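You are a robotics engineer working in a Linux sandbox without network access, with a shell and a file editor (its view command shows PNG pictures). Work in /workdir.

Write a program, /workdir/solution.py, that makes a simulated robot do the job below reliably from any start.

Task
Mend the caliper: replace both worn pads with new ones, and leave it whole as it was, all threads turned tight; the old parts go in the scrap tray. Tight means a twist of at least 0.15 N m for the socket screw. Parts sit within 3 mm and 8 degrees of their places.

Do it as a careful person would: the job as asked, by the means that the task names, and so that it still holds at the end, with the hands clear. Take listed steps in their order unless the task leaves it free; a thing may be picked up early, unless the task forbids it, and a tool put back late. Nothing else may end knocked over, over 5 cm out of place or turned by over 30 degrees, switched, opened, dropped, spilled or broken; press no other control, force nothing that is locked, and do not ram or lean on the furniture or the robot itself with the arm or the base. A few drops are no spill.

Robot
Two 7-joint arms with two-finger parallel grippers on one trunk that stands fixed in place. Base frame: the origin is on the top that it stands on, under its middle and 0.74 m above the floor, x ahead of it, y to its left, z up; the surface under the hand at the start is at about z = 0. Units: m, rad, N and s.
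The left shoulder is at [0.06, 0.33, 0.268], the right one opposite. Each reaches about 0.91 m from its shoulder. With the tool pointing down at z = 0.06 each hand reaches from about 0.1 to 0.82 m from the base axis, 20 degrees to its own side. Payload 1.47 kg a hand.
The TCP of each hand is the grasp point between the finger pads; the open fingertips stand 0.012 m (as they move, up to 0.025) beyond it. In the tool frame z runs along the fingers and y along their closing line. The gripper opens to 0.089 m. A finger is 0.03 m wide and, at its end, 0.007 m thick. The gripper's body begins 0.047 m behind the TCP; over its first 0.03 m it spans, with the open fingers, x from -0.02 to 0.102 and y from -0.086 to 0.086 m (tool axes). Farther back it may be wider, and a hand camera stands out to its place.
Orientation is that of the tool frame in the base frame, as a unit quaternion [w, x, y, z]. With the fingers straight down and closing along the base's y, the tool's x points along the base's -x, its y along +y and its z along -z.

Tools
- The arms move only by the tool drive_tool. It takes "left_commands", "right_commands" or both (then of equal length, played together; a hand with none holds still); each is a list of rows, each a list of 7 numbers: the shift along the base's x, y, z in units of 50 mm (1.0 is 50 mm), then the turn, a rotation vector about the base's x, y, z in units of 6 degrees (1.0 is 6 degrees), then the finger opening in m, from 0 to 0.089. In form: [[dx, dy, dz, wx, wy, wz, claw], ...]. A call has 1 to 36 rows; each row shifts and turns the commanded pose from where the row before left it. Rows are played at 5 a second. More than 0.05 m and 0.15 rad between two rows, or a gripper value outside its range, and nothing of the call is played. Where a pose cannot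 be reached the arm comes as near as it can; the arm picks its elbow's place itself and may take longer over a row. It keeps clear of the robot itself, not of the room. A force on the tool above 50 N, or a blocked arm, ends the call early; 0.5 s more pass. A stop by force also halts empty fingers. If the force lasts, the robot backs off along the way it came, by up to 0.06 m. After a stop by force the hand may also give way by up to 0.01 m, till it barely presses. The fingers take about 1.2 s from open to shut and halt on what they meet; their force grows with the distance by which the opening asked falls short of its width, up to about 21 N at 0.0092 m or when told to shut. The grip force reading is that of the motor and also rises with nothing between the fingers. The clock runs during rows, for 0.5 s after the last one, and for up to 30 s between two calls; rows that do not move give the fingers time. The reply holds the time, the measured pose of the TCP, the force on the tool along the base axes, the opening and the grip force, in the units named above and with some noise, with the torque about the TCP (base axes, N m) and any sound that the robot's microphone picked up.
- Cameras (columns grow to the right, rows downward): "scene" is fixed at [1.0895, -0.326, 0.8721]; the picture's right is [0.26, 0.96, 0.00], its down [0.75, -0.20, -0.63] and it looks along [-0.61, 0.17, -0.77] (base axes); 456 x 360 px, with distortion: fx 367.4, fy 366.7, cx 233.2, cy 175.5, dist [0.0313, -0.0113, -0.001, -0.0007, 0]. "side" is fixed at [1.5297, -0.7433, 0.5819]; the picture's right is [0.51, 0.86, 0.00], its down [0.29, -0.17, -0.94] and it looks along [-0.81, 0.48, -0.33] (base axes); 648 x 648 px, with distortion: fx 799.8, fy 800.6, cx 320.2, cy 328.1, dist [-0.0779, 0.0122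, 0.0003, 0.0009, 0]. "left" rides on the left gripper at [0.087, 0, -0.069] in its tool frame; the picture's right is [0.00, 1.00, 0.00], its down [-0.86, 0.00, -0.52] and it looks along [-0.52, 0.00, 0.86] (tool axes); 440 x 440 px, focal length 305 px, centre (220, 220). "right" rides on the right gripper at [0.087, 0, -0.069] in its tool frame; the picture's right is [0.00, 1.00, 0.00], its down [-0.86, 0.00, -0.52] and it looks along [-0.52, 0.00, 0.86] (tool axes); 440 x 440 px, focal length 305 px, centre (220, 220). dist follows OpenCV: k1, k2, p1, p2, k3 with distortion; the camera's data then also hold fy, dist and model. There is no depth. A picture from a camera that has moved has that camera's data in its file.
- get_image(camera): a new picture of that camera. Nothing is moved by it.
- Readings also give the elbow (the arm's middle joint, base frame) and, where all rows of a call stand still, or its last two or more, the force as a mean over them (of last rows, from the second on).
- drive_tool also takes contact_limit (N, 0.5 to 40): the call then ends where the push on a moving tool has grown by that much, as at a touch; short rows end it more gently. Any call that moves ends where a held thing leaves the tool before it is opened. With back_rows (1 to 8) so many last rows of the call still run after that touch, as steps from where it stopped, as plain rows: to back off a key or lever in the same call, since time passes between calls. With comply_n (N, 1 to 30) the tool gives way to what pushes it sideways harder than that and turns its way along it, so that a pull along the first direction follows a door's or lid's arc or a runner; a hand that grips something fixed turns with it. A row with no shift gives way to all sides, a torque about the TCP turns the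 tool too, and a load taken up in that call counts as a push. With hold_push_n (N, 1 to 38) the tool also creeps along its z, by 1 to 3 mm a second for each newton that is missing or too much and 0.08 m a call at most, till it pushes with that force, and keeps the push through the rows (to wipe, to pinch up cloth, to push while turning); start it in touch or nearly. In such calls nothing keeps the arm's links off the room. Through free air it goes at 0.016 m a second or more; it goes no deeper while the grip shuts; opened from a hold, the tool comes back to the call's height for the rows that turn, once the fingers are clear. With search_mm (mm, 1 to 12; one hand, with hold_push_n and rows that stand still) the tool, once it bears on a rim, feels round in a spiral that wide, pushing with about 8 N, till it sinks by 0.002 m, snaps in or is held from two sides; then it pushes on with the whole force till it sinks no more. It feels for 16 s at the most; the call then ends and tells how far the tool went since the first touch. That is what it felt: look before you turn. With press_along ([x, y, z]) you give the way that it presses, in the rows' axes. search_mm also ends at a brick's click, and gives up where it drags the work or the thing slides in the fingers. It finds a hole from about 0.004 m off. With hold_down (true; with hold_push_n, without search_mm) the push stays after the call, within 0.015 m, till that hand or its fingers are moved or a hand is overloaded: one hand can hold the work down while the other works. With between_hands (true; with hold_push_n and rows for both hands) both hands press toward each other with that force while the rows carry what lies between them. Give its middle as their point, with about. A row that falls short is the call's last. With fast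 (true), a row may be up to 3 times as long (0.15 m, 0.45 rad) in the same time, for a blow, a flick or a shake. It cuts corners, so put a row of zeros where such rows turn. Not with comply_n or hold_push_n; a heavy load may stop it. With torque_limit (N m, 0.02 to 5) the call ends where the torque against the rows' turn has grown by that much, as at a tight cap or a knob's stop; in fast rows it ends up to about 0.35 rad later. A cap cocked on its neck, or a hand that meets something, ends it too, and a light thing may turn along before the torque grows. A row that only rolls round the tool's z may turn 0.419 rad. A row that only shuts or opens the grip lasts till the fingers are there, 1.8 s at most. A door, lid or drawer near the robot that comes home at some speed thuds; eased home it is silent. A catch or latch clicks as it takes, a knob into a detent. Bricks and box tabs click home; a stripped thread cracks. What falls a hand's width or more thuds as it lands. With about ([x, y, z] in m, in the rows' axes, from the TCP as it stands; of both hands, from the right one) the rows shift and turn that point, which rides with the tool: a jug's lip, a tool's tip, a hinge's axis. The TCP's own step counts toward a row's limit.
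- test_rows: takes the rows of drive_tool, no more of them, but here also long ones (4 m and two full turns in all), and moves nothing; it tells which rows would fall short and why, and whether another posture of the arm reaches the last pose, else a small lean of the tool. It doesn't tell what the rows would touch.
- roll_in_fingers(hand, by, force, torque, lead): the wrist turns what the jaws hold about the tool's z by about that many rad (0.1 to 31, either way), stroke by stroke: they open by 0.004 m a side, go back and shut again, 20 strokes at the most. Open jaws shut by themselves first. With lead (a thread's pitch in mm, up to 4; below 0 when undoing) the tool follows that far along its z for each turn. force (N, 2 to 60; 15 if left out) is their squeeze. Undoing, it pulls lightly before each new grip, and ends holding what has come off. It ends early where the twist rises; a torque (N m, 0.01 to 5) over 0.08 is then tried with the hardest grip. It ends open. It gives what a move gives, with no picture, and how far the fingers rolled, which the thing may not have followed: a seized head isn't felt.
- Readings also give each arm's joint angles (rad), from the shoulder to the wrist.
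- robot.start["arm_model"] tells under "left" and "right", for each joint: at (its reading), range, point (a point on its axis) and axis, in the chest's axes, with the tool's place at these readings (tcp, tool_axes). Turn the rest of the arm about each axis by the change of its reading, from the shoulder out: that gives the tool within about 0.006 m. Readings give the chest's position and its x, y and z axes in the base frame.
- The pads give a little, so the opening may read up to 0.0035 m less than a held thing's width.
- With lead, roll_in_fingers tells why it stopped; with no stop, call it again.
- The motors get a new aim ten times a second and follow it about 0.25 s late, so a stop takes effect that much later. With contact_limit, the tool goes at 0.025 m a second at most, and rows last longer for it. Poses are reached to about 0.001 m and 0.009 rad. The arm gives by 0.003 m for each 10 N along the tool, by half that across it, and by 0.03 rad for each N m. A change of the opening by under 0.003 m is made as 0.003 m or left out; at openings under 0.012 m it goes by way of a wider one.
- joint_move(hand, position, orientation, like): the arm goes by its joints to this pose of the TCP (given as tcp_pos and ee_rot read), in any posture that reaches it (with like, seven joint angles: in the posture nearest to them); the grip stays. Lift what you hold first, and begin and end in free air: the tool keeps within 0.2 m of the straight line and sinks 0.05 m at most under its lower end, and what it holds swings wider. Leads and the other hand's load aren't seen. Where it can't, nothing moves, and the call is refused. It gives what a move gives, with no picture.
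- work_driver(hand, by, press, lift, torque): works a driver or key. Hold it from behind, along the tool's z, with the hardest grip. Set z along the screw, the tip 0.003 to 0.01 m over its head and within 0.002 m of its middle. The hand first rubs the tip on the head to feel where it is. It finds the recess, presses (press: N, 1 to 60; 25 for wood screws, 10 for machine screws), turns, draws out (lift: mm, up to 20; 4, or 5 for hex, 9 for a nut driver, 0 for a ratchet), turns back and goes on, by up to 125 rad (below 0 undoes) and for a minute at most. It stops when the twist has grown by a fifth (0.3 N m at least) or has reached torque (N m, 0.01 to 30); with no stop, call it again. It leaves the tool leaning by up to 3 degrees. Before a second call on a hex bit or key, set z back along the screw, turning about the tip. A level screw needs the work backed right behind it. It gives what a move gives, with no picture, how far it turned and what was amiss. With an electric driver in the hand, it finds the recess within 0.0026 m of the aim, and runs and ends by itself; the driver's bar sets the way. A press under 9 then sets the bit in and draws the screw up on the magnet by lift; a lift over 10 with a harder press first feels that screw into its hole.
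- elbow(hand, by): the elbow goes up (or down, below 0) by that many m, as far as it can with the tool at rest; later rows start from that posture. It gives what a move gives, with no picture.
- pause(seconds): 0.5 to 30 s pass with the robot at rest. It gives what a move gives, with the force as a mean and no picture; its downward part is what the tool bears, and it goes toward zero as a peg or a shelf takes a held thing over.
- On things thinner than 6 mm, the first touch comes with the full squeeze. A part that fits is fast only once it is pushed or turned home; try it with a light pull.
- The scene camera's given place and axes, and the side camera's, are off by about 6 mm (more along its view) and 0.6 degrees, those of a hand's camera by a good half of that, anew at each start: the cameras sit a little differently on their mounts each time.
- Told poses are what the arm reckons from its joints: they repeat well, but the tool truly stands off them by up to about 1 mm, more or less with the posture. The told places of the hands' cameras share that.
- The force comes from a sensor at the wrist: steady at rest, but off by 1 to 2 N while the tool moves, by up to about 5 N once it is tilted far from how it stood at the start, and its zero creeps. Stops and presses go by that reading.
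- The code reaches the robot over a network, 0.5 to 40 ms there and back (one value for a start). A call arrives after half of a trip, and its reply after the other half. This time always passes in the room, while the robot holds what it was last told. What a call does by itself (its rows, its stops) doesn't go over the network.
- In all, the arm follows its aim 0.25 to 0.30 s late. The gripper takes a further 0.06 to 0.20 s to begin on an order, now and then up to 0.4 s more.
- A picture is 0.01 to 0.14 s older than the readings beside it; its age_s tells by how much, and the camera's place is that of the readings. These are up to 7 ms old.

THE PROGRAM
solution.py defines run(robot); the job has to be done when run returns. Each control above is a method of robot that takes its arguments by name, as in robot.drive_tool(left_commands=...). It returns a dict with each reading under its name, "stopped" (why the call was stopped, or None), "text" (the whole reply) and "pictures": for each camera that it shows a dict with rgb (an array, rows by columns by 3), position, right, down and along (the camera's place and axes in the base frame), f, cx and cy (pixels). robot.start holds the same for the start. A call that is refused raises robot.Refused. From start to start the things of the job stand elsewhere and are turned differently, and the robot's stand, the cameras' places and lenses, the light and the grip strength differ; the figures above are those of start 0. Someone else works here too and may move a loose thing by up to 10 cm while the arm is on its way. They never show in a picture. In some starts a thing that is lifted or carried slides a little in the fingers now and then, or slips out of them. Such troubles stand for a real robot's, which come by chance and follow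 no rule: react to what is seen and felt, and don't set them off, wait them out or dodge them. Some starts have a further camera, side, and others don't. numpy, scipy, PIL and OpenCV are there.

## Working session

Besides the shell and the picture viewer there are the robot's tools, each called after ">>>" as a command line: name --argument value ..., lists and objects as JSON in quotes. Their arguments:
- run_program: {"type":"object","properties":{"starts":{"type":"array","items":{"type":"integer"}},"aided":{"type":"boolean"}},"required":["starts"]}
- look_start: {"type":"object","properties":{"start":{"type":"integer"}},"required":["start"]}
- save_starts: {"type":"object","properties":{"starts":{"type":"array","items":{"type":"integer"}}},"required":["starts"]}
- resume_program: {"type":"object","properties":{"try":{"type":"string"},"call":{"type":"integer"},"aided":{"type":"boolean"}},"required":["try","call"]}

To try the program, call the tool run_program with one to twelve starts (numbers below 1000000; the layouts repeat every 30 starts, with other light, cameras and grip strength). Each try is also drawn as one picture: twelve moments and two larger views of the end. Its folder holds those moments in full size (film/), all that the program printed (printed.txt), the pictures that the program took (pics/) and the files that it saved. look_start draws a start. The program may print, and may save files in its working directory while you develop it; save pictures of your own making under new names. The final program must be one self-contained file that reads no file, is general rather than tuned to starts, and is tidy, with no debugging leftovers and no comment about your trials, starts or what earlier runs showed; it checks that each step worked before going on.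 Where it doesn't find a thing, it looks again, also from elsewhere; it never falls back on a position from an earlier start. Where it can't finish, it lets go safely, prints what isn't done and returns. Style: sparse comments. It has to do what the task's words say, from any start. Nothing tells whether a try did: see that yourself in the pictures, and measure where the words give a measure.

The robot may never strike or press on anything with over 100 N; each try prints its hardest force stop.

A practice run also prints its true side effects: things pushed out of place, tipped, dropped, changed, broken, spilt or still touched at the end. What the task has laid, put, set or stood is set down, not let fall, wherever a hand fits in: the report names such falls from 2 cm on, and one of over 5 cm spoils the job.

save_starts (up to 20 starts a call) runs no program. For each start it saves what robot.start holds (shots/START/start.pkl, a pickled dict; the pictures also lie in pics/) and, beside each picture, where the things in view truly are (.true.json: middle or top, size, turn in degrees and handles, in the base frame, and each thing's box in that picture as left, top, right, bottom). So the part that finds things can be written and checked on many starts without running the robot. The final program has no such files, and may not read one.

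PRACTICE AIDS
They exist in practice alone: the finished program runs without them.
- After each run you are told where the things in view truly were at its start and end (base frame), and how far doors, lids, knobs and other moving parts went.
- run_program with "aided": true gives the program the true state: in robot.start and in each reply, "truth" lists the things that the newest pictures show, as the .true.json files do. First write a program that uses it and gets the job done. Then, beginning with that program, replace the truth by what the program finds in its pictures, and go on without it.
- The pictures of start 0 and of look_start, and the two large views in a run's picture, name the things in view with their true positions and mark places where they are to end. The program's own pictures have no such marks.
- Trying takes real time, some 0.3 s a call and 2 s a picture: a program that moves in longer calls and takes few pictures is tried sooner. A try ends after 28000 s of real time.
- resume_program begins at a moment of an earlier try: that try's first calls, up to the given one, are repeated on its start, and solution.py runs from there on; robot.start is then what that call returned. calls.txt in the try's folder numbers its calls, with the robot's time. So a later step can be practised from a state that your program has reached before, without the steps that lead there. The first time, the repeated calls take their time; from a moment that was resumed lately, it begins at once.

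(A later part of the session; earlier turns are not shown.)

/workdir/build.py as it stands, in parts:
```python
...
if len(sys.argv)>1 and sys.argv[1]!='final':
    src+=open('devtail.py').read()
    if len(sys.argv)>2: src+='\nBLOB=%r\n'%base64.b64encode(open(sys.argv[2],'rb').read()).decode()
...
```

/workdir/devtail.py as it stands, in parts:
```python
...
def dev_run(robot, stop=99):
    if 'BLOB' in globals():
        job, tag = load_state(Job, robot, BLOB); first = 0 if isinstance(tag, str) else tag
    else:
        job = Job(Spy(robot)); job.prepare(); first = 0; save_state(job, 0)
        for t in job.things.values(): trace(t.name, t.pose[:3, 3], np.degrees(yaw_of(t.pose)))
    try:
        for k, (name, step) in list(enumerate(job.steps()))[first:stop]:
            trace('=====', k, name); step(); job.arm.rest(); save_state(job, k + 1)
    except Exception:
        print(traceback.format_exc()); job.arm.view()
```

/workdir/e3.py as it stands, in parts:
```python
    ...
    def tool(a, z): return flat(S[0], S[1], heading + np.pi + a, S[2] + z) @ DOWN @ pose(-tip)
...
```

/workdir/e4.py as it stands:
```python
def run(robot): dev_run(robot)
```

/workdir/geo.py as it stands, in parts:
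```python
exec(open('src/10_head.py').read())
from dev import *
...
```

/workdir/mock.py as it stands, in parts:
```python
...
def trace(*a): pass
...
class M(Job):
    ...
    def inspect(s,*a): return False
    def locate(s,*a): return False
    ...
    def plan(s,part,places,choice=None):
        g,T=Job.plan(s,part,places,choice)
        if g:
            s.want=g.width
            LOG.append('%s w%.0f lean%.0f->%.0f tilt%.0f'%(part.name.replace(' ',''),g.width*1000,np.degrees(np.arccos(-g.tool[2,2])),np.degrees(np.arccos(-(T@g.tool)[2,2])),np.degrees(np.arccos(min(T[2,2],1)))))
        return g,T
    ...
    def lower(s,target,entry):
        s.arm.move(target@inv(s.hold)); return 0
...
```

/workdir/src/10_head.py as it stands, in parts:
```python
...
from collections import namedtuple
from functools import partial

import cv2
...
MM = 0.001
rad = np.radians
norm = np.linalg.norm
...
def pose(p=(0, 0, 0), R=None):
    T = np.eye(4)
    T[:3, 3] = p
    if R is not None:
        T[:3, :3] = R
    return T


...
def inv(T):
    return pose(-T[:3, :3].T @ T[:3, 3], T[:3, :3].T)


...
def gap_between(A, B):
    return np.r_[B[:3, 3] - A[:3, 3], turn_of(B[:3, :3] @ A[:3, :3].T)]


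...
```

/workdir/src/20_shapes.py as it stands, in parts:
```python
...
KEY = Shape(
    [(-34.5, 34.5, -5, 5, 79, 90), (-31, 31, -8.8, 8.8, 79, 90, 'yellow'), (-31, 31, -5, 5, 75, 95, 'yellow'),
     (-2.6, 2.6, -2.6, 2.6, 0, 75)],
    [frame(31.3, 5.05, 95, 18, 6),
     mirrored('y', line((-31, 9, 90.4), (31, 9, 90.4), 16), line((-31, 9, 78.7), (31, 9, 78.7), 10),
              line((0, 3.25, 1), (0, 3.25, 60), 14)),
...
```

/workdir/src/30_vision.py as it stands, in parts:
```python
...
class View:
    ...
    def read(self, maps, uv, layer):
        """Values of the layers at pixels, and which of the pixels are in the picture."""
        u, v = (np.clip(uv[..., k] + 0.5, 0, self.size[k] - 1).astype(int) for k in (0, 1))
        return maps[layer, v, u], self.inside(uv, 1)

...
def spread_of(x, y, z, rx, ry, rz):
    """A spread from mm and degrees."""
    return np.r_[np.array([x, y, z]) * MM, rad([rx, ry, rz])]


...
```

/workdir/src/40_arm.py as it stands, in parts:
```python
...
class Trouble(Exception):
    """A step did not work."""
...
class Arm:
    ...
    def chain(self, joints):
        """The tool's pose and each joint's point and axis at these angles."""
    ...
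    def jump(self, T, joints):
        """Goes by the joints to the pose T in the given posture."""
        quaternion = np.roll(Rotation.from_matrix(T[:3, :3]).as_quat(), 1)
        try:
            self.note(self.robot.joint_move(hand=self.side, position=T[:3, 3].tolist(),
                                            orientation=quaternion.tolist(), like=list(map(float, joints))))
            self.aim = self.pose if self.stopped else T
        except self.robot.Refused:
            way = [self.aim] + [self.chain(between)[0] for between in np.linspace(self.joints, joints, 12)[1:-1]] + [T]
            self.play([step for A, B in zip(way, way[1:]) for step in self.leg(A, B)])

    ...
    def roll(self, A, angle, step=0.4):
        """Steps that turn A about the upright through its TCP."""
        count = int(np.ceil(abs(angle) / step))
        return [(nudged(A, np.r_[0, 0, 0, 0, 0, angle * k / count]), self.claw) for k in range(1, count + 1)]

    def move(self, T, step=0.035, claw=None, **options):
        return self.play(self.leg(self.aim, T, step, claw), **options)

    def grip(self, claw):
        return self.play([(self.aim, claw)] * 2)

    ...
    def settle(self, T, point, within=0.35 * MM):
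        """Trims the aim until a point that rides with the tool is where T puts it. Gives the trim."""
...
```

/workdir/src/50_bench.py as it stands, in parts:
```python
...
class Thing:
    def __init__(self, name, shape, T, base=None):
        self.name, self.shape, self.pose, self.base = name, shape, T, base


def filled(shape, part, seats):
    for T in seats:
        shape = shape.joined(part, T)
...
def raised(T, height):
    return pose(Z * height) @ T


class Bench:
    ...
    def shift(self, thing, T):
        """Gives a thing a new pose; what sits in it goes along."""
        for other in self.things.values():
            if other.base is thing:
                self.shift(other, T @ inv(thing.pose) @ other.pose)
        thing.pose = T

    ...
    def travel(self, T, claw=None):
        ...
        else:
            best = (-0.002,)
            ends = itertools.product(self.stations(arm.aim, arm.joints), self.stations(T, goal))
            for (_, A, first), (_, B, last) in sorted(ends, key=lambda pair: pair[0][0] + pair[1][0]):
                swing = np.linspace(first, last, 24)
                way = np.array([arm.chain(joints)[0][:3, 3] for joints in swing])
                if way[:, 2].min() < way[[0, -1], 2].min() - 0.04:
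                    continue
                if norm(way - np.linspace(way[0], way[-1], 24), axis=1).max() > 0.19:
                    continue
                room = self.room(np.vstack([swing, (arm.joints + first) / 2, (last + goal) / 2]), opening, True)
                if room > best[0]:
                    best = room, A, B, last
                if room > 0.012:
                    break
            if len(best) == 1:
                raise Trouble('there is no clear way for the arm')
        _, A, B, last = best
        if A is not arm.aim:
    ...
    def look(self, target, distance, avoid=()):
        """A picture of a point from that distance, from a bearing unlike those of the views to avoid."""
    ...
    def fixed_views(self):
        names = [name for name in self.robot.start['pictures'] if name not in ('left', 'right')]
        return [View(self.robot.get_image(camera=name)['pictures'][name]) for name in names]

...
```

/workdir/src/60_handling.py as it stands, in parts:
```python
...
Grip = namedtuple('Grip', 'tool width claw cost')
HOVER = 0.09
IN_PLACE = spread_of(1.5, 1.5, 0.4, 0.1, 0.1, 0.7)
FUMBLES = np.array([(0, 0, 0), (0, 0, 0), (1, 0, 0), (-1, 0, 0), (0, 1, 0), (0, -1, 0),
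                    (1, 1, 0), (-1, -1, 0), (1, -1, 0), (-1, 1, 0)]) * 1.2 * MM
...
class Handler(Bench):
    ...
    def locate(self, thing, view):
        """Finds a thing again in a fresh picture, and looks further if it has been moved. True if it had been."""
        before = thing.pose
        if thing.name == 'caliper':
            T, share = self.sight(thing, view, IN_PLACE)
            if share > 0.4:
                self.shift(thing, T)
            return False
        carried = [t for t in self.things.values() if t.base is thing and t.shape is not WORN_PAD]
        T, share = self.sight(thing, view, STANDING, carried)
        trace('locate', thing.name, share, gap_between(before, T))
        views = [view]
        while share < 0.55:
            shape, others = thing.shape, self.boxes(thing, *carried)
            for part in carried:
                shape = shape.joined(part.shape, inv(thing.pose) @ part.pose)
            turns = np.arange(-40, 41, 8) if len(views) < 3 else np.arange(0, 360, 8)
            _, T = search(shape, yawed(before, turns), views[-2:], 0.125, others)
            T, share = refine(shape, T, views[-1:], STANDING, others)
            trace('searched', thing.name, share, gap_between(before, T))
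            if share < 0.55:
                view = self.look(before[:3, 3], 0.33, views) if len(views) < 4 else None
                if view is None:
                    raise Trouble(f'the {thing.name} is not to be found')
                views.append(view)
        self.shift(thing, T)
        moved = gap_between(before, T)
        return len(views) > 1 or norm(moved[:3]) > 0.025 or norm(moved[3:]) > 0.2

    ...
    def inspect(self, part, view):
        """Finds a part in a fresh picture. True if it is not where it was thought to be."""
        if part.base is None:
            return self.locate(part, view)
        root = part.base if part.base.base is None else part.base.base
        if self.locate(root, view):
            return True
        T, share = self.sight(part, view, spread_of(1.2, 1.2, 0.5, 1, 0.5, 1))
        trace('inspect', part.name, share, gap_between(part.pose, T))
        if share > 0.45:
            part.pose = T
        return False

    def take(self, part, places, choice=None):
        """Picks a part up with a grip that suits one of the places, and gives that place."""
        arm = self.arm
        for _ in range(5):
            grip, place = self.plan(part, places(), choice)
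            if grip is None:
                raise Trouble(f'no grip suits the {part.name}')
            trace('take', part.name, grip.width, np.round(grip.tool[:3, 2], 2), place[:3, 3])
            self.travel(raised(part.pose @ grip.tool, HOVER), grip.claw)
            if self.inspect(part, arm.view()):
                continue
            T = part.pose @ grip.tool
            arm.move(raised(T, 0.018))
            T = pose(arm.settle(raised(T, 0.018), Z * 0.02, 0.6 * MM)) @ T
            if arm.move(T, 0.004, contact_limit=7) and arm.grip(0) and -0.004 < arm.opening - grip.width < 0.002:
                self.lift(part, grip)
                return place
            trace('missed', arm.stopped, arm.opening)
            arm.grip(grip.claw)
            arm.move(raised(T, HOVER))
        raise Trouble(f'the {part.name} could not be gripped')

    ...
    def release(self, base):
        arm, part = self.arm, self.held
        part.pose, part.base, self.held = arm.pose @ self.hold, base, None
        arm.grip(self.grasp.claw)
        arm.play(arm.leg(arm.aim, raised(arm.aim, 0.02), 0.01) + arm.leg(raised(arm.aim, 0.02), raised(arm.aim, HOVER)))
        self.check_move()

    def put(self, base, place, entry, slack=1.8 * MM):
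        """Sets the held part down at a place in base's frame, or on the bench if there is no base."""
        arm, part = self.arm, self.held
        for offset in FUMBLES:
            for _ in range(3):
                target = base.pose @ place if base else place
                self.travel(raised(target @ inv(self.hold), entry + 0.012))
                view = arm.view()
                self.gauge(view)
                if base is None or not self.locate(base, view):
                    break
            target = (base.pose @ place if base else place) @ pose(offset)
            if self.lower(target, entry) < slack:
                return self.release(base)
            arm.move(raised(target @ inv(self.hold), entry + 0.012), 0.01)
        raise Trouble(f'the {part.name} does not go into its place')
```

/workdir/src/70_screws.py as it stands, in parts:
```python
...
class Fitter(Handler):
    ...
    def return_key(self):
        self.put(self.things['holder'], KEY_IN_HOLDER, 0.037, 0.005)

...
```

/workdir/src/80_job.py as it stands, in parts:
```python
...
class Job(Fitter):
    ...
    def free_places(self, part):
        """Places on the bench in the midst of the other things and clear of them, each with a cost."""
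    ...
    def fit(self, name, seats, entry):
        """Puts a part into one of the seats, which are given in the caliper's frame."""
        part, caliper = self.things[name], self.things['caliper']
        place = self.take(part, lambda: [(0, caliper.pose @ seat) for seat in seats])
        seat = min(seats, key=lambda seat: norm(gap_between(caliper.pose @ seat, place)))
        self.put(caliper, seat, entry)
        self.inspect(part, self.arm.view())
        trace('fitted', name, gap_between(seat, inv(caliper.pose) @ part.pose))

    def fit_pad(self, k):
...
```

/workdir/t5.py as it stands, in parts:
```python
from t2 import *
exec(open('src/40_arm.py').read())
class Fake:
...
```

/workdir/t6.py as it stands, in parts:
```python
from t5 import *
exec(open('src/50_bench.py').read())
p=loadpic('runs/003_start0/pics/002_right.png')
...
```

```bash
cd /workdir && python3 - <<'E'
def sub(p,old,new):
    s=open(p).read(); assert s.count(old)==1,(p,old); open(p,'w').write(s.replace(old,new))
sub('src/50_bench.py','''                if norm(way - np.linspace(way[0], way[-1], 24), axis=1).max() > 0.19:
                    continue
''','')
sub('src/40_arm.py','''        quaternion = np.roll(''','''        middle = (self.joints + joints) / 2
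        if norm(self.chain(middle)[0][:3, 3] - (self.pose + T)[:3, 3] / 2) > 0.17:
            self.jump(self.chain(middle)[0], middle)
            if self.stopped:
                return
        quaternion = np.roll(''')
sub('src/60_handling.py','''                view = self.look(before[:3, 3], 0.33, views) if len(views) < 4 else None
''','''                self.arm.move(raised(self.arm.aim, max(0.2 - self.arm.aim[2, 3], 0)))
                view = self.look(before[:3, 3], 0.33, views) if len(views) < 4 else None
''')
sub('src/60_handling.py','''        self.shift(thing, T)
        moved = gap_between(before, T)
''','''        for twin in self.things.values():
            if twin is not thing and twin.shape is thing.shape and norm((twin.pose - T)[:3, 3]) < 0.01:
                twin.pose = before
        self.shift(thing, T)
        moved = gap_between(before, T)
''')
sub('src/60_handling.py','''            T = part.pose @ grip.tool
            arm.move(raised(T, 0.018))
            T = pose(arm.settle(raised(T, 0.018), Z * 0.02, 0.6 * MM)) @ T
''','''            arm.move(raised(part.pose @ grip.tool, NEAR))
            if part.root().name != 'caliper' and self.inspect(part, arm.view()):
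                arm.move(raised(arm.aim, max(part.pose[2, 3] + grip.tool[2, 3] + HOVER - arm.aim[2, 3], 0)))
                continue
            T = part.pose @ grip.tool
            if norm(gap_between(arm.aim, raised(T, NEAR)) / spread_of(1, 1, 1, 1, 1, 1)) > 1:
                arm.move(raised(T, NEAR))
            T = pose(arm.settle(raised(T, NEAR), Z * 0.02, 0.6 * MM)) @ T
''')
sub('src/60_handling.py','HOVER = 0.09\n','HOVER, NEAR = 0.09, 0.032\n')
sub('src/60_handling.py','''        root = part.base if part.base.base is None else part.base.base
        if self.locate(root, view):''','''        if self.locate(part.root(), view):''')
sub('src/50_bench.py','''        self.name, self.shape, self.pose, self.base = name, shape, T, base
''','''        self.name, self.shape, self.pose, self.base = name, shape, T, base

    def root(self):
        return self.base.root() if self.base else self
''')
sub('src/60_handling.py','''        for offset in FUMBLES:
            for _ in range(3):''','''        for attempt, offset in enumerate(FUMBLES):
            for _ in range(3):''')
sub('src/60_handling.py','''            if self.lower(target, entry) < slack:
                return self.release(base)
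            arm.move(raised(target @ inv(self.hold), entry + 0.012), 0.01)
''','''            if self.lower(target, entry) < slack:
                if base is None or base.name == 'caliper' or attempt > 2 or not self.locate(base, arm.view()):
                    return self.release(base)
            arm.move(raised(arm.aim, max((target @ inv(self.hold) - arm.aim)[2, 3] + entry + 0.012, 0)), 0.01)
''')
sub('src/80_job.py','''        place = self.take(part, lambda: [(0, caliper.pose @ seat) for seat in seats])
        seat = min(seats, key=lambda seat: norm(gap_between(caliper.pose @ seat, place)))
        self.put(caliper, seat, entry)
        self.inspect(part, self.arm.view())
        trace('fitted', name, gap_between(seat, inv(caliper.pose) @ part.pose))
''','''        for _ in range(3):
            place = self.take(part, lambda: [(0, caliper.pose @ seat) for seat in seats])
            seat = min(seats, key=lambda seat: norm(gap_between(caliper.pose @ seat, place)))
            self.put(caliper, seat, entry)
            self.inspect(part, self.arm.view())
            miss = gap_between(seat, inv(caliper.pose) @ part.pose)
            trace('fitted', name, miss)
            if norm(miss[:3]) < 2.6 * MM and norm(miss[3:]) < rad(6):
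                return
        raise Trouble(f'the {name} does not sit right')
''')
s=open('src/80_job.py').read()
s+='''
    def withdraw(self):
        """Sets down what the hand still holds and takes the hand up, clear of the work."""
        arm = self.arm
        with suppress(Trouble, self.robot.Refused):
            if self.held:
                arm.move(raised(arm.aim, max(0.22 - arm.aim[2, 3], 0)), 0.01, contact_limit=10)
            if self.held and self.held.shape is KEY:
                self.return_key()
            elif self.held:
                self.put(None, self.plan(self.held, self.free_places(self.held), [self.grasp])[1], 0.02, 0.008)
        if self.held:
            arm.move(raised(arm.aim, -arm.aim[2, 3]), 0.01, contact_limit=5)
            arm.grip(self.grasp.claw)
        arm.move(raised(arm.aim, max(0.24 - arm.aim[2, 3], 0)), 0.02)


def run(robot):
    job = Job(robot)
    steps = [('find the things', job.prepare)] + job.steps()
    for k, (_, step) in enumerate(steps):
        try:
            step()
        except (Trouble, robot.Refused) as trouble:
            print(f'Stopped: {trouble}. Not done: {", ".join(name for name, _ in steps[k:])}.')
            break
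    else:
        print('Both pads are replaced and both screws are tight.')
    job.withdraw()
'''
open('src/80_job.py','w').write(s)
sub('src/10_head.py','from functools import partial\n','from contextlib import suppress\nfrom functools import partial\n')
sub('devtail.py','''        print(traceback.format_exc()); job.arm.view()
''','''        print(traceback.format_exc()); job.arm.view(); job.fixed_views()
''')
E
python3 mock.py 21 | cut -c1-200; python3 build.py e4.py; cat runs/017_start0/printed.txt | grep -v "stroke\|drawn" | cut -c1-210 | sed -n 1,150p
```

```text
 (guessed holder 0.03)21 OK 11s cpu key w18 lean0->0 tilt0|sweep 300|sweep 300|bar w24 lean0->0 tilt0|spring1 w35 lean0->0 tilt0|spring2 w35 lean20->20 tilt0|wornpad1 w30 lean45->33 tilt78|wornpad2 w3
1471 lines
[24 0s] ===== 1 undo screw 1
[26 62s]      TRUE new brake pad [0.762, -0.29, 0.04] 118.0 [0.104, 0.016, 0.068]
[26 62s]      TRUE pad spring [0.583, -0.124, 0.099] 135.0 [0.08, 0.013, 0.018]
[26 62s]      TRUE new brake pad [0.719, -0.313, 0.04] 118.0 [0.104, 0.016, 0.068]
[26 62s]      TRUE pad spring [0.549, -0.158, 0.099] 135.0 [0.08, 0.013, 0.018]
[26 62s]      TRUE retaining bar [0.566, -0.141, 0.119] 135.0 [0.024, 0.142, 0.02]
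[26 62s]      TRUE socket screw [0.607, -0.1, 0.114] 135.0 [0.013, 0.013, 0.028]
[26 62s]      TRUE socket screw [0.525, -0.182, 0.114] 135.0 [0.013, 0.013, 0.028]
[26 62s]      TRUE worn pad [0.582, -0.125, 0.072] 135.0 [0.104, 0.01, 0.068]
[26 62s]      TRUE worn pad [0.55, -0.157, 0.072] -45.0 [0.104, 0.01, 0.068]
[26 62s]      TRUE hex key [0.584, -0.123, 0.194] 53.0 [0.07, 0.018, 0.095]
[26 62s]      TRUE brake caliper [0.566, -0.141, 0.072] 135.0 [0.164, 0.152, 0.084]
[26 62s]      TRUE pad holder [0.742, -0.301, 0.013] 118.0 [0.132, 0.096, 0.026]
[26 62s]      TRUE key holder [0.591, -0.427, 0.018] 103.0 [0.132, 0.05, 0.036]
[26 62s]      TRUE scrap tray [0.272, 0.018, 0.015] 169.0 [0.17, 0.17, 0.03]
[26 62s]      TRUE leaflet [0.364, -0.46, 0.133] 134.0 [0.42, 0.193, 0.265]
[26 62s] gauge key 0.7534 [  0.7  -0.4  -2.   -3.2 -11.1   0.5] 0.018
[26 62s] SLID
[28 66s] felt 0.0016 [-1.21 -0.14  3.61]
[30 70s] felt 0.0005 [-0.9  -0.01  3.19]
[61 149s]      TRUE socket screw [0.607, -0.1, 0.122] -69.0 [0.013, 0.013, 0.028]
[61 149s]      TRUE hex key [0.585, -0.123, 0.199] -7.0 [0.07, 0.018, 0.095]
[61 149s] gauge key 0.7671 [-0.4  0.   0.8  2.   9.4  0.7] 0.018
[63 153s] felt -0.0004 [-1.1  -0.07  3.2 ]
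[65 157s] felt 0.008 [-0.86 -0.32  3.47]
[67 160s] STATE 2
[67 160s] ===== 2 undo screw 2
[69 167s]      TRUE socket screw [0.607, -0.1, 0.122] -68.0 [0.013, 0.013, 0.028]
[69 167s]      TRUE hex key [0.548, -0.159, 0.198] 47.0 [0.07, 0.018, 0.095]
[69 167s] gauge key 0.726 [ 0.9  0.   0.2  1.1 -1.6 -0.3] 0.018
[71 171s] felt 0.0001 [-0.84 -0.16  3.15]
[73 175s] felt 0.0004 [-1.22 -0.36  3.64]
[103 253s]      TRUE socket screw [0.525, -0.182, 0.122] -78.0 [0.013, 0.013, 0.028]
[103 253s]      TRUE hex key [0.548, -0.16, 0.197] -12.0 [0.07, 0.018, 0.095]
[103 253s] gauge wide 0.6338 0.726 [ 1.2 -0.3  0.5  2.7  1.6 -0. ]
[103 253s] gauge key 0.726 [ 1.2 -0.1  0.5  2.3  2.1 -0. ] 0.018
[105 258s] felt -0.0008 [-1.03 -0.18  3.39]
[107 262s] felt 0.0082 [-0.71  0.11  3.37]
[109 265s] STATE 3
[109 265s] ===== 3 put the key down
[111 268s]      TRUE socket screw [0.525, -0.182, 0.122] -79.0 [0.013, 0.013, 0.028]
[111 268s]      TRUE hex key [0.599, -0.462, 0.102] -167.0 [0.07, 0.018, 0.095]
[111 268s] gauge key 0.863 [ 0.4  0.8 -0.7  4.4  4.3 -0.6] 0.018
[111 268s] locate holder 0.8304 [-0.2  0.1 -0.3 -0.8 -0.1 -2.4]
[113 274s]   <drive_tool> stopped in row 23 (right hand): TOUCH
[113 274s] lowered key 0.0005 stopped in row 23 (right hand): TOUCHu [-0.5  1.   0.5] [ 0.2  0.1  0.5  4.   1.  -1.4]
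[116 278s] STATE 4
[116 278s] ===== 4 take off the bar
[116 278s] take bar 0.024 [ 0.  0. -1.] [ 0.4461 -0.2614  0.0004]
[119 282s]      TRUE hex key [0.6, -0.462, 0.054] -167.0 [0.07, 0.018, 0.095]
[119 282s] inspect bar 0.9407 [ 0.1  0.1  0.3  1.2 -4.7  0.2]
[122 286s] gripped 0.024 [-0.4  0.1 -0.1  2.8  2.1  0.6]
[127 292s]      TRUE retaining bar [0.447, -0.261, 0.042] 75.0 [0.024, 0.142, 0.02]
[127 292s]      TRUE socket screw [0.504, -0.276, 0.038] -127.0 [0.013, 0.013, 0.028]
[127 292s]      TRUE socket screw [0.391, -0.248, 0.038] -139.0 [0.013, 0.013, 0.028]
[127 292s] gauge bar 0.8077 [ 0.   0.  -0.4 -2.5 -0.1  2.2] 0.024
[129 298s]   <drive_tool> stopped in row 24 (right hand): TOUCH
[129 298s] lowered bar 0.0006 stopped in row 24 (right hand): TOUCHu [-0.4  0.  -1.1] [ 0.4 -0.2  0.6 -4.5 -1.5  2.6]
[132 302s] STATE 5
[132 302s] ===== 5 take off spring 1
[132 302s] take spring 1 0.035 [ 0.  0. -1.] [ 0.3659 -0.1616  0.0004]
[135 305s]      TRUE retaining bar [0.447, -0.262, 0.01] 75.0 [0.024, 0.142, 0.02]
[135 305s]      TRUE socket screw [0.503, -0.277, 0.014] -127.0 [0.013, 0.013, 0.028]
[135 305s]      TRUE socket screw [0.39, -0.247, 0.014] -138.0 [0.013, 0.013, 0.028]
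[135 305s] inspect spring 1 0.908 [ 0.2  0.2  0.2 -2.6 -1.3 -0.4]
[138 310s] gripped 0.0355 [ 0.2 -0.1  0.1  0.2  0.9  1. ]
[143 315s]      TRUE pad spring [0.366, -0.162, 0.037] 165.0 [0.08, 0.013, 0.018]
[143 315s] gauge wide 0.475 0.8049 [ -0.3  -0.9  -4.5  41.  -10.4   1.2]
[143 315s] gauge spring 1 0.8049 [ 0.9 -0.  -4.5 -0.6 42.3  1.2] 0.0355
[143 315s] SLID
[145 321s]   <drive_tool> stopped in row 24 (right hand): TOUCH
[145 321s] lowered spring 1 -0.0013 stopped in row 24 (right hand): TOUCHu [-0.4  0.3  0.6] [ 0.6  0.5 -1.3  2.9 -2.6  2.3]
[148 325s] STATE 6
[148 325s] ===== 6 take off spring 2
[148 325s] take spring 2 0.035 [ 0.  0. -1.] [ 0.406  -0.0216  0.0004]
[150 327s]      TRUE pad spring [0.366, -0.161, 0.009] 165.0 [0.08, 0.013, 0.018]
[150 327s] inspect spring 2 0.8506 [  0.1  -0.    0.2 -16.7  12.9   0.9]
[153 331s] gripped 0.0355 [-0.3 -0.2  0.1  0.3 -3.7 -0.2]
[158 337s]      TRUE pad spring [0.406, -0.021, 0.041] 75.0 [0.08, 0.013, 0.018]
[158 337s] gauge spring 2 0.7692 [ 0.2 -0.1 -0.4  0.2 22.5 -3. ] 0.0355
[158 337s] SLID
[160 343s]   <drive_tool> stopped in row 24 (right hand): TOUCH
[160 343s] lowered spring 2 -0.0004 stopped in row 24 (right hand): TOUCHu [-0.2 -0.1  1. ] [ 0.2  0.  -0.4 -3.  -2.3 -4. ]
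[163 348s] STATE 7
[163 348s] ===== 7 scrap worn pad 1
[163 348s] take worn pad 1 0.03 [-0.   -0.34 -0.94] [ 0.2563 -0.0383  0.007 ]
[166 354s]      TRUE pad spring [0.407, -0.022, 0.009] 75.0 [0.08, 0.013, 0.018]
[166 354s] inspect worn pad 1 0.7685 [ 0.1  0.2  0.1  2.5 -2.5  2.1]
[169 358s] gripped 0.0299 [-0.3 -0.4  0.2  1.2  5.1  4.1]
[175 364s]      TRUE worn pad [0.264, -0.004, 0.07] 168.0 [0.104, 0.01, 0.068]
[175 364s] gauge wide 0.1605 0.3333 [  -0.7   -4.8   17.5 -238.3   48.2    3.3]
[175 364s] gauge worn pad 1 0.3333 [   4.9    0.3   17.5    1.9 -243.2    2.8] 0.0299
[175 364s] locate tray 0.7447 [ 3.1 -8.1 -0.3 -0.9 -1.1 14.9]
[177 371s] lowered worn pad 1 -0.0029 None [0.3 1.3 0.3] [ 0.3  0.4 -2.9 -4.1  1.5  3.7]
[180 375s] STATE 8
[180 375s] ===== 8 scrap worn pad 2
[180 375s] take worn pad 2 0.03 [ 0.    0.5  -0.87] [0.2735 0.0202 0.0097]
[182 379s]      TRUE worn pad [0.266, -0.016, 0.009] 169.0 [0.104, 0.01, 0.068]
[182 379s] inspect worn pad 2 0.8734 [ -0.4  -1.4   0.  -16.9  13.5   1.6]
[185 383s] gripped 0.0299 [-0.4  0.1 -0.1  0.5  2.1  2.7]
[190 389s]      TRUE worn pad [0.281, 0.056, 0.072] -11.0 [0.104, 0.01, 0.068]
[190 389s] gauge wide 0.1494 0.8462 [  1.1   5.9 -12.6 236.9 -43.8   3.8]
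[190 389s] gauge worn pad 2 0.8462 [ -6.1  -0.1 -12.6  -2.9 240.9   2.8] 0.0299
[190 389s] SLID
[190 389s] locate tray 0.6329 [-1.3 -3.8 -0.2 -2.5  2.2  5. ]
[195 397s]   <drive_tool> stopped in row 19 (right hand): TOUCH
[195 397s] lowered worn pad 2 0.0057 stopped in row 19 (right hand): TOUCHu [-0.1 -0.3 -1.5] [-0.2 -0.   5.7 -2.4  2.9 -1.9]
[198 401s] STATE 9
[198 401s] ===== 9 fit new pad 1
[198 401s] take new pad 1 0.03 [-0.   -0.17 -0.98] [ 0.5834 -0.124   0.038 ]
[201 404s]      TRUE worn pad [0.279, 0.052, 0.009] -11.0 [0.104, 0.01, 0.068]
[201 404s] locate rack 0.8943 [-3.6  1.8 -0.5 -0.3 -0.5 14.1]
[201 404s] inspect new pad 1 0.8067 [ 0.2  0.  -0.1  0.4 -5.7  0.2]
[204 409s] gripped 0.0299 [ 0.3 -0.2  0.4  0.5 -0.2  0.7]
[209 415s]      TRUE new brake pad [0.579, -0.128, 0.139] 135.0 [0.104, 0.016, 0.068]
[209 415s]      TRUE new brake pad [0.718, -0.313, 0.04] 118.0 [0.104, 0.016, 0.068]
[209 415s] gauge wide 0.6897 0.6897 [-0.8 -1.   0.4 -1.3 -2.6  0. ]
[209 415s] gauge new pad 1 0.6897 [ 1.3  0.1  0.7  1.9 -3.6 -0.8] 0.0299
[211 423s]   <drive_tool> stopped in row 27 (right hand): TOUCH
[211 423s] lowered new pad 1 -0.0011 stopped in row 27 (right hand): TOUCHu [ 0.8  0.7 -1.6] [ 0.7  0.3 -1.1  0.6 -0.7 -3.1]
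[214 425s]      TRUE new brake pad [0.58, -0.128, 0.072] 135.0 [0.104, 0.016, 0.068]
[214 425s] inspect new pad 1 0.9143 [-0.4 -0.1 -0.  13.5 -9.3  2.6]
[214 425s] fitted new pad 1 [ -0.2  -0.3  -1.2 -17.1  -2.9  -0.6]
[215 427s] STATE 10
[215 427s] ===== 10 fit new pad 2
[215 427s] take new pad 2 0.03 [ 0.  0. -1.] [ 0.5483 -0.1594  0.0378]
[217 431s] locate rack 0.9491 [-0.4  0.4  0.3 -0.2  0.7  0.9]
[217 431s] inspect new pad 2 0.907 [-0.3 -0.1  0.1 -1.8  3.8  0.9]
[220 435s] gripped 0.0299 [ 0.3  0.3  0.3 -0.8 -0.5 -2. ]
[225 443s]      TRUE new brake pad [0.553, -0.156, 0.138] -45.0 [0.104, 0.016, 0.068]
[225 443s]      TRUE pad holder [0.741, -0.301, 0.013] 118.0 [0.132, 0.096, 0.026]
[225 443s] gauge new pad 2 0.7843 [ 0.4  0.3  0.5  3.  -9.4  1.9] 0.0299
[231 454s]   <drive_tool> stopped in row 27 (right hand): TOUCH
[231 454s] lowered new pad 2 -0.0005 stopped in row 27 (right hand): TOUCHu [-0.4  0.4 -2. ] [-0.1  0.  -0.5  0.8  0.8  0.5]
[234 456s]      TRUE new brake pad [0.553, -0.155, 0.072] -45.0 [0.104, 0.016, 0.068]
[234 456s] inspect new pad 2 0.9245 [ 0.4 -0.3 -0.  -4.3  4.3 -0. ]
[234 456s] fitted new pad 2 [-0.5 -0.  -0.5  6.1 -1.1  0.5]
[235 458s] STATE 11
[235 458s] ===== 11 fit spring 1
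[235 458s] take spring 1 0.035 [ 0.  0. -1.] [ 0.5832 -0.1247  0.0901]
[238 460s] locate spring 1 0.8851 [-0.8 -0.8  0.  -0.7 -0.2 -2.4]
[241 465s] gripped 0.0355 [ 0.1 -0.1 -0.1 -0.9  1.3 -3.2]
[246 470s]      TRUE pad spring [0.584, -0.124, 0.134] 135.0 [0.08, 0.013, 0.018]
[246 470s] gauge spring 1 0.75 [ -0.2   0.1   0.8  -0.  -16.3   3.1] 0.0355
[248 477s]   <drive_tool> stopped in row 26 (right hand): TOUCH
[248 477s] lowered spring 1 -0.0007 stopped in row 26 (right hand): TOUCHu [-0.6  0.2  1.2] [ 0.8 -0.  -0.7 -2.5  0.1  2.8]
[251 480s] inspect spring 1 0.908 [-0.3  0.1  0.3 -0.7  0.5  2.5]
[251 480s] fitted spring 1 [-0.3 -0.4 -0.4  2.7  1.8  5.3]
[252 481s] STATE 12
[252 481s] ===== 12 fit spring 2
```

>>> run_program --starts '[32,34,31,55]' --aided true

```text
start 32: the program crashed; ended at 14 s after 4 calls; force stops 0; side effects: none; picture: runs/018_start32/film.png
truly, at the start (base frame, m): new brake pad middle [0.408, 0.648, 0.04], turned -164.0 degrees; pad spring middle [0.266, 0.441, 0.099], turned -135.0 degrees; new brake pad middle [0.421, 0.601, 0.04], turned -164.0 degrees; pad spring middle [0.3, 0.407, 0.099], turned -135.0 degrees; retaining bar middle [0.283, 0.424, 0.119], turned -135.0 degrees; socket screw middle [0.242, 0.465, 0.114], turned -135.0 degrees; socket screw middle [0.324, 0.383, 0.114], turned -135.0 degrees; worn pad middle [0.267, 0.44, 0.072], turned -135.0 degrees; worn pad middle [0.299, 0.408, 0.072], turned 45.0 degrees; scrap tray top [0.152, 0.072, 0.004], turned -144.0 degrees; leaflet middle [0.529, 0.097, 0.133], turned -141.0 degrees; scrap tray middle [0.152, 0.072, 0.015], turned -144.0 degrees; brake caliper middle [0.283, 0.424, 0.072], turned -135.0 degrees
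truly, at the end (base frame, m): new brake pad middle [0.408, 0.648, 0.04], turned -164.0 degrees; pad spring middle [0.266, 0.441, 0.099], turned -135.0 degrees; new brake pad middle [0.421, 0.601, 0.04], turned -164.0 degrees; pad spring middle [0.3, 0.407, 0.099], turned -135.0 degrees; retaining bar middle [0.283, 0.424, 0.119], turned -135.0 degrees; socket screw middle [0.242, 0.465, 0.114], turned -135.0 degrees; socket screw middle [0.324, 0.383, 0.114], turned -135.0 degrees; worn pad middle [0.267, 0.44, 0.072], turned -135.0 degrees; worn pad middle [0.299, 0.408, 0.072], turned 45.0 degrees; scrap tray top [0.152, 0.072, 0.004], turned -144.0 degrees
Traceback (most recent call last):
  File "solution.py", line 1471, in run
    def run(robot): dev_run(robot)
                    ~~~~~~~^^^^^^^
  File "solution.py", line 1464, in dev_run
    job = Job(Spy(robot)); job.prepare(); first = 0; save_state(job, 0)
                           ~~~~~~~~~~~^^
  File "solution.py", line 1282, in prepare
    self.survey()
    ~~~~~~~~~~~^^
  File "solution.py", line 833, in survey
    close += filter(None, [self.look(at(caliper.pose, (x, y, 0)), 0.55, close)])
                           ~~~~~~~~~^^^^^^^^^^^^^^^^^^^^^^^^^^^^^^^^^^^^^^^^^^
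  File "solution.py", line 791, in look
    self.travel(T)
    ~~~~~~~~~~~^^^
  File "solution.py", line 755, in travel
    raise Trouble('there is no clear way for the arm')
<run_path>.Trouble: there is no clear way for the arm

start 34: the program ran to its end; ended at 828 s after 428 calls; force stops 0; side effects: none; picture: runs/018_start34/film.png
truly, at the start (base frame, m): new brake pad middle [0.334, -0.019, 0.04], turned 78.0 degrees; pad spring middle [0.512, 0.195, 0.099], turned 45.0 degrees; new brake pad middle [0.286, -0.009, 0.04], turned 78.0 degrees; pad spring middle [0.478, 0.229, 0.099], turned 45.0 degrees; retaining bar middle [0.495, 0.212, 0.119], turned 45.0 degrees; socket screw middle [0.536, 0.171, 0.114], turned 45.0 degrees; socket screw middle [0.454, 0.253, 0.114], turned 45.0 degrees; worn pad middle [0.511, 0.196, 0.072], turned 45.0 degrees; worn pad middle [0.479, 0.228, 0.072], turned -135.0 degrees; scrap tray top [0.745, 0.432, 0.004], turned 23.0 degrees; leaflet middle [0.302, 0.541, 0.133], turned 26.0 degrees; brake caliper middle [0.495, 0.212, 0.072], turned 45.0 degrees; pad holder middle [0.312, -0.015, 0.013], turned 78.0 degrees; hex key middle [0.159, 0.162, 0.054], turned 138.0 degrees; key holder middle [0.182, 0.188, 0.018], turned 48.0 degrees
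truly, at the end (base frame, m): new brake pad middle [0.509, 0.199, 0.072], turned 45.0 degrees; pad spring middle [0.513, 0.196, 0.099], turned 45.0 degrees; new brake pad middle [0.482, 0.226, 0.072], turned -135.0 degrees; pad spring middle [0.479, 0.229, 0.099], turned 45.0 degrees; retaining bar middle [0.496, 0.212, 0.119], turned 45.0 degrees; socket screw middle [0.536, 0.171, 0.114], turned 122.0 degrees; socket screw middle [0.454, 0.253, 0.114], turned 112.0 degrees; worn pad middle [0.759, 0.398, 0.009], turned 23.0 degrees; worn pad middle [0.732, 0.464, 0.009], turned 22.0 degrees; scrap tray top [0.745, 0.432, 0.004], turned 23.0 degrees; hex key middle [0.158, 0.16, 0.054], turned 137.0 degrees; key holder middle [0.182, 0.189, 0.018], turned 48.0 degrees; pad holder middle [0.311, -0.014, 0.013], turned 79.0 degrees; brake caliper middle [0.495, 0.212, 0.072], turned 45.0 degrees; leaflet middle [0.302, 0.541, 0.133], turned 26.0 degrees
01] [-0.272 -2.445] None
[383 723s]   drawn [-0.6952 -0.8167  9.3   ] [-0.5  0.5 -0.8]
[385 731s] stroke [1.0943 0.0799 5.3942] [-0.5 -0.1  2.7] [-0.04 -0.16  0.  ] [-0.197 -2.475] None
[386 732s]   drawn [-0.5525 -0.0453  7.5994] [-0.8  0.1 -1.1]
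[388 740s] stroke [1.0307 0.0723 4.3952] [-1.1  0.1  2.9] [-0.15  0.03 -0.02] [-0.155 -2.487] None
[389 741s]   drawn [-0.4269  0.2868  6.6995] [-0.5  0.6 -0.8]
[391 749s] stroke [0.9829 0.0208 3.2945] [-0.7  1.5  3.6] [-0.04 -0.14 -0.02] [-0.126 -2.496] None
[392 750s]   drawn [0.1251 0.0068 5.6952] [-0.7  0.4 -0.9]
[394 757s] stroke [0.9251 0.2068 1.9952] [-0.9  0.8  4.8] [-0.02 -0.06  0.  ] [-0.108 -2.506] None
[395 759s]   drawn [0.1251 0.1068 4.0952] [-0.8  0.3 -0.5]
[397 766s] stroke [ 1.1111 -0.1355  1.1962] [-0.2  0.9  2.8] [-0.01 -0.18 -0.01] [-0.096 -2.508] None
[398 767s]   drawn [-0.0195  0.3679  3.0966] [-0.7  0.7 -1.1]
[401 780s] stroke [ 1.0388  0.2691 -0.1055] [-0.9  1.3  5.5] [ 0.06 -0.03  0.01] [-0.093 -2.501] None
[402 781s]   drawn [-0.3238  0.369   2.1995] [-0.7  0.5 -1. ]
[404 788s]   <drive_tool> stopped in row 15 (left hand): the torque grew by the amount asked; th
[404 788s] stroke [-0.8298 -0.9692 -0.3052] [-0.1 -0.1  0.3] [-0.05 -0.07  0.01] [0.101 1.028] stopped in row 15 (left hand): the torque grew by the amount asked; th
[405 789s] tighten 0.2 -0.0003
[406 791s] tighten 0.3 -0.0003
[407 792s] tighten 0.4 -0.0003
[408 793s] eased [-0.07  0.07  0.11]
[409 794s] eased [-0.25  0.21  0.01]
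[412 801s]      TRUE socket screw [0.454, 0.253, 0.114] 112.0 [0.013, 0.013, 0.028]
[412 801s]      TRUE hex key [0.475, 0.23, 0.198] 18.0 [0.07, 0.018, 0.095]
[412 801s] gauge wide 0.5366 0.7143 [ -0.1  -0.2  -0.5   9.1 -22.9   0.5]
[412 801s] gauge key 0.7143 [ -0.1  -0.1  -0.5   1.7 -24.5   0.6] 0.018
[412 801s] SLID
[414 805s] felt -0.0004 [-1.47  0.56  2.63]
[416 809s] felt 0.0005 [-1.2   0.31  1.81]
[418 812s] STATE 17
[418 812s] ===== 17 put the key back
[420 816s]      TRUE hex key [0.159, 0.162, 0.102] 138.0 [0.07, 0.018, 0.095]
[420 816s] gauge key 0.7143 [ 0.1 -0.6 -0.1 -2.6 -0.8  0.9] 0.018
[420 816s] locate holder 0.8407 [ 0.1  0.8 -0.1 -1.1  0.6 -5.7]
[424 824s]   <drive_tool> stopped in row 22 (left hand): TOUCH
[424 824s] lowered key 0.0001 stopped in row 22 (left hand): TOUCHuc [-0.8  0.4  0.1] [-0.2  0.3  0.1  3.  -1.  -3.3]
[425 824s]      TRUE hex key [0.159, 0.163, 0.054] 137.0 [0.07, 0.018, 0.095]
[425 824s] locate holder 0.7524 [-0.4 -0.2  0.1 -0.1  1.8  0.9]
[428 828s] STATE 18

start 31: the program crashed; ended at 13 s after 4 calls; force stops 0; side effects: none; picture: runs/018_start31/film.png
truly, at the start (base frame, m): new brake pad middle [0.142, -0.235, 0.04], turned -45.0 degrees; pad spring middle [0.266, -0.441, 0.099], turned -45.0 degrees; new brake pad middle [0.176, -0.2, 0.04], turned -45.0 degrees; pad spring middle [0.3, -0.407, 0.099], turned -45.0 degrees; retaining bar middle [0.283, -0.424, 0.119], turned -45.0 degrees; socket screw middle [0.242, -0.465, 0.114], turned -45.0 degrees; socket screw middle [0.324, -0.383, 0.114], turned -45.0 degrees; worn pad middle [0.267, -0.44, 0.072], turned -45.0 degrees; worn pad middle [0.299, -0.408, 0.072], turned 135.0 degrees; scrap tray top [0.639, -0.56, 0.004],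 turned -58.0 degrees; hex key middle [0.183, -0.07, 0.054], turned 65.0 degrees; leaflet middle [0.455, -0.269, 0.133], turned -44.0 degrees; key holder middle [0.215, -0.085, 0.018], turned -25.0 degrees; pad holder middle [0.158, -0.219, 0.013], turned -45.0 degrees
truly, at the end (base frame, m): new brake pad middle [0.142, -0.235, 0.04], turned -45.0 degrees; pad spring middle [0.266, -0.441, 0.099], turned -45.0 degrees; new brake pad middle [0.176, -0.2, 0.04], turned -45.0 degrees; pad spring middle [0.3, -0.407, 0.099], turned -45.0 degrees; retaining bar middle [0.283, -0.424, 0.119], turned -45.0 degrees; socket screw middle [0.242, -0.465, 0.114], turned -45.0 degrees; socket screw middle [0.324, -0.383, 0.114], turned -45.0 degrees; worn pad middle [0.267, -0.44, 0.072], turned -45.0 degrees; worn pad middle [0.299, -0.408, 0.072], turned 135.0 degrees; scrap tray top [0.639, -0.56, 0.004], turned -58.0 degrees
Traceback (most recent call last):
  File "solution.py", line 1471, in run
    def run(robot): dev_run(robot)
                    ~~~~~~~^^^^^^^
  File "solution.py", line 1464, in dev_run
    job = Job(Spy(robot)); job.prepare(); first = 0; save_state(job, 0)
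                           ~~~~~~~~~~~^^
  File "solution.py", line 1282, in prepare
    self.survey()
    ~~~~~~~~~~~^^
  File "solution.py", line 833, in survey
    close += filter(None, [self.look(at(caliper.pose, (x, y, 0)), 0.55, close)])
                           ~~~~~~~~~^^^^^^^^^^^^^^^^^^^^^^^^^^^^^^^^^^^^^^^^^^
  File "solution.py", line 791, in look
    self.travel(T)
    ~~~~~~~~~~~^^^
  File "solution.py", line 755, in travel
    raise Trouble('there is no clear way for the arm')
<run_path>.Trouble: there is no clear way for the arm

start 55: the program ran to its end; ended at 896 s after 466 calls; force stops 0; side effects: none; picture: runs/018_start55/film.png
truly, at the start (base frame, m): new brake pad middle [0.798, -0.31, 0.04], turned 112.0 degrees; pad spring middle [0.512, -0.124, 0.099], turned 135.0 degrees; new brake pad middle [0.753, -0.329, 0.04], turned 112.0 degrees; pad spring middle [0.478, -0.158, 0.099], turned 135.0 degrees; retaining bar middle [0.495, -0.141, 0.119], turned 135.0 degrees; socket screw middle [0.536, -0.1, 0.114], turned 135.0 degrees; socket screw middle [0.454, -0.182, 0.114], turned 135.0 degrees; worn pad middle [0.511, -0.125, 0.072], turned 135.0 degrees; worn pad middle [0.479, -0.157, 0.072], turned -45.0 degrees; scrap tray top [0.266, 0.02, 0.004], turned 109.0 degrees; leaflet middle [0.342, -0.447, 0.133], turned 133.0 degrees; brake caliper middle [0.495, -0.141, 0.072], turned 135.0 degrees; hex key middle [0.632, -0.496, 0.054], turned -161.0 degrees; scrap tray middle [0.266, 0.02, 0.015], turned 109.0 degrees; key holder middle [0.621, -0.463, 0.018], turned 109.0 degrees
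truly, at the end (base frame, m): new brake pad middle [0.509, -0.128, 0.072], turned 135.0 degrees; pad spring middle [0.512, -0.125, 0.099], turned 135.0 degrees; new brake pad middle [0.482, -0.155, 0.072], turned -45.0 degrees; pad spring middle [0.479, -0.159, 0.099], turned 135.0 degrees; retaining bar middle [0.496, -0.141, 0.119], turned 135.0 degrees; socket screw middle [0.536, -0.1, 0.114], turned -85.0 degrees; socket screw middle [0.454, -0.182, 0.114], turned -97.0 degrees; worn pad middle [0.231, 0.009, 0.009], turned 108.0 degrees; worn pad middle [0.234, 0.008, 0.018], turned -72.0 degrees; scrap tray top [0.266, 0.02, 0.004], turned 109.0 degrees; hex key middle [0.631, -0.496, 0.054], turned -161.0 degrees; key holder middle [0.62, -0.463, 0.018], turned 109.0 degrees; pad holder middle [0.776, -0.319, 0.013], turned 112.0 degrees; leaflet middle [0.342, -0.447, 0.133], turned 133.0 degrees; brake caliper middle [0.495, -0.141, 0.072], turned 135.0 degrees
  4.529 ] [-3.5 -0.5  4. ] [-0.17  0.06  0.01] [0.353 2.553] None
[425 798s]   drawn [-0.3401  0.4683  8.1238] [-0.9  1.  -1. ]
[427 805s] stroke [-1.494  -0.7661  3.5235] [-3.4 -0.5  4. ] [-0.25  0.1   0.01] [0.342 2.559] None
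[428 807s]   drawn [-0.4501  0.0225  6.7248] [-1.1  1.  -0.9]
[430 814s] stroke [-1.9484 -0.58    2.9237] [-3.7  0.1  3.8] [-0.22  0.14  0.01] [0.337 2.555] None
[431 815s]   drawn [-0.4058  0.6093  6.6245] [-0.9  0.9 -0.9]
[433 823s] stroke [-1.1012 -0.5905  2.1245] [-2.6  0.1  3.8] [-0.27 -0.01  0.01] [0.337 2.559] None
[434 824s]   drawn [0.0167 0.0812 5.4248] [-1.1  1.3 -0.8]
[436 832s] stroke [-1.4191 -0.4632  1.1244] [-3.7  0.   4.1] [-0.2   0.12  0.01] [0.332 2.56 ] None
[437 833s]   drawn [-0.2321  0.7939  5.3253] [-1.1  1.1 -0.8]
[440 846s] stroke [-1.3573 -0.1074  0.0262] [-5.4 -0.1  5.6] [-0.26  0.26  0.01] [0.326 2.553] None
[441 847s]   drawn [0.0293 0.5513 2.9246] [-1.3  1.1 -0.9]
[443 857s]   <drive_tool> stopped in row 31 (right hand): the torque grew by the amount asked; t
[443 857s] stroke [ 0.1521 -1.0961 -0.6756] [-1.2  1.4  0.6] [-0.17 -0.16 -0.01] [0.194 0.89 ] stopped in row 31 (right hand): the torque grew by the amount asked; t
[444 859s] tighten 0.01 -0.0005
[445 860s] tighten 0.34 -0.0006
[446 862s] tighten 0.42 -0.0006
[447 863s] eased [-0.33  0.    0.01]
[450 868s]      TRUE pad spring [0.512, -0.125, 0.099] 135.0 [0.08, 0.013, 0.018]
[450 868s]      TRUE socket screw [0.536, -0.1, 0.114] -85.0 [0.013, 0.013, 0.028]
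[450 868s]      TRUE socket screw [0.454, -0.182, 0.114] -97.0 [0.013, 0.013, 0.028]
[450 868s]      TRUE hex key [0.479, -0.159, 0.199] 52.0 [0.07, 0.018, 0.095]
[450 868s] gauge key 0.7051 [-0.9  0.7  1.   6.6 12.2 -1.6] 0.018
[452 872s] felt -0.0006 [-2.27  0.75  2.95]
[454 876s] felt 0.0006 [-1.81  0.94  1.79]
[456 880s] STATE 17
[456 880s] ===== 17 put the key back
[458 884s]      TRUE hex key [0.631, -0.495, 0.103] -161.0 [0.07, 0.018, 0.095]
[458 884s] gauge key 0.747 [ 0.4 -0.4  0.3 -7.1  2.6 -3.5] 0.018
[458 884s] locate holder 0.823 [ 0.1 -0.6  0.2  0.7 -1.3 -4.9]
[462 892s]   <drive_tool> stopped in row 23 (right hand): TOUCH
[462 892s] lowered key -0.0004 stopped in row 23 (right hand): TOUCHu [-1.2  1.   0.1] [-0.2  0.  -0.4 -1.7  2.6  6.4]
[463 892s]      TRUE hex key [0.631, -0.496, 0.054] -161.0 [0.07, 0.018, 0.095]
[463 892s]      TRUE key holder [0.62, -0.463, 0.018] 109.0 [0.132, 0.05, 0.036]
[463 892s] locate holder 0.81 [-0.2  0.2  0.1 -0.4  0.7 -2.3]
[466 896s] STATE 18
```

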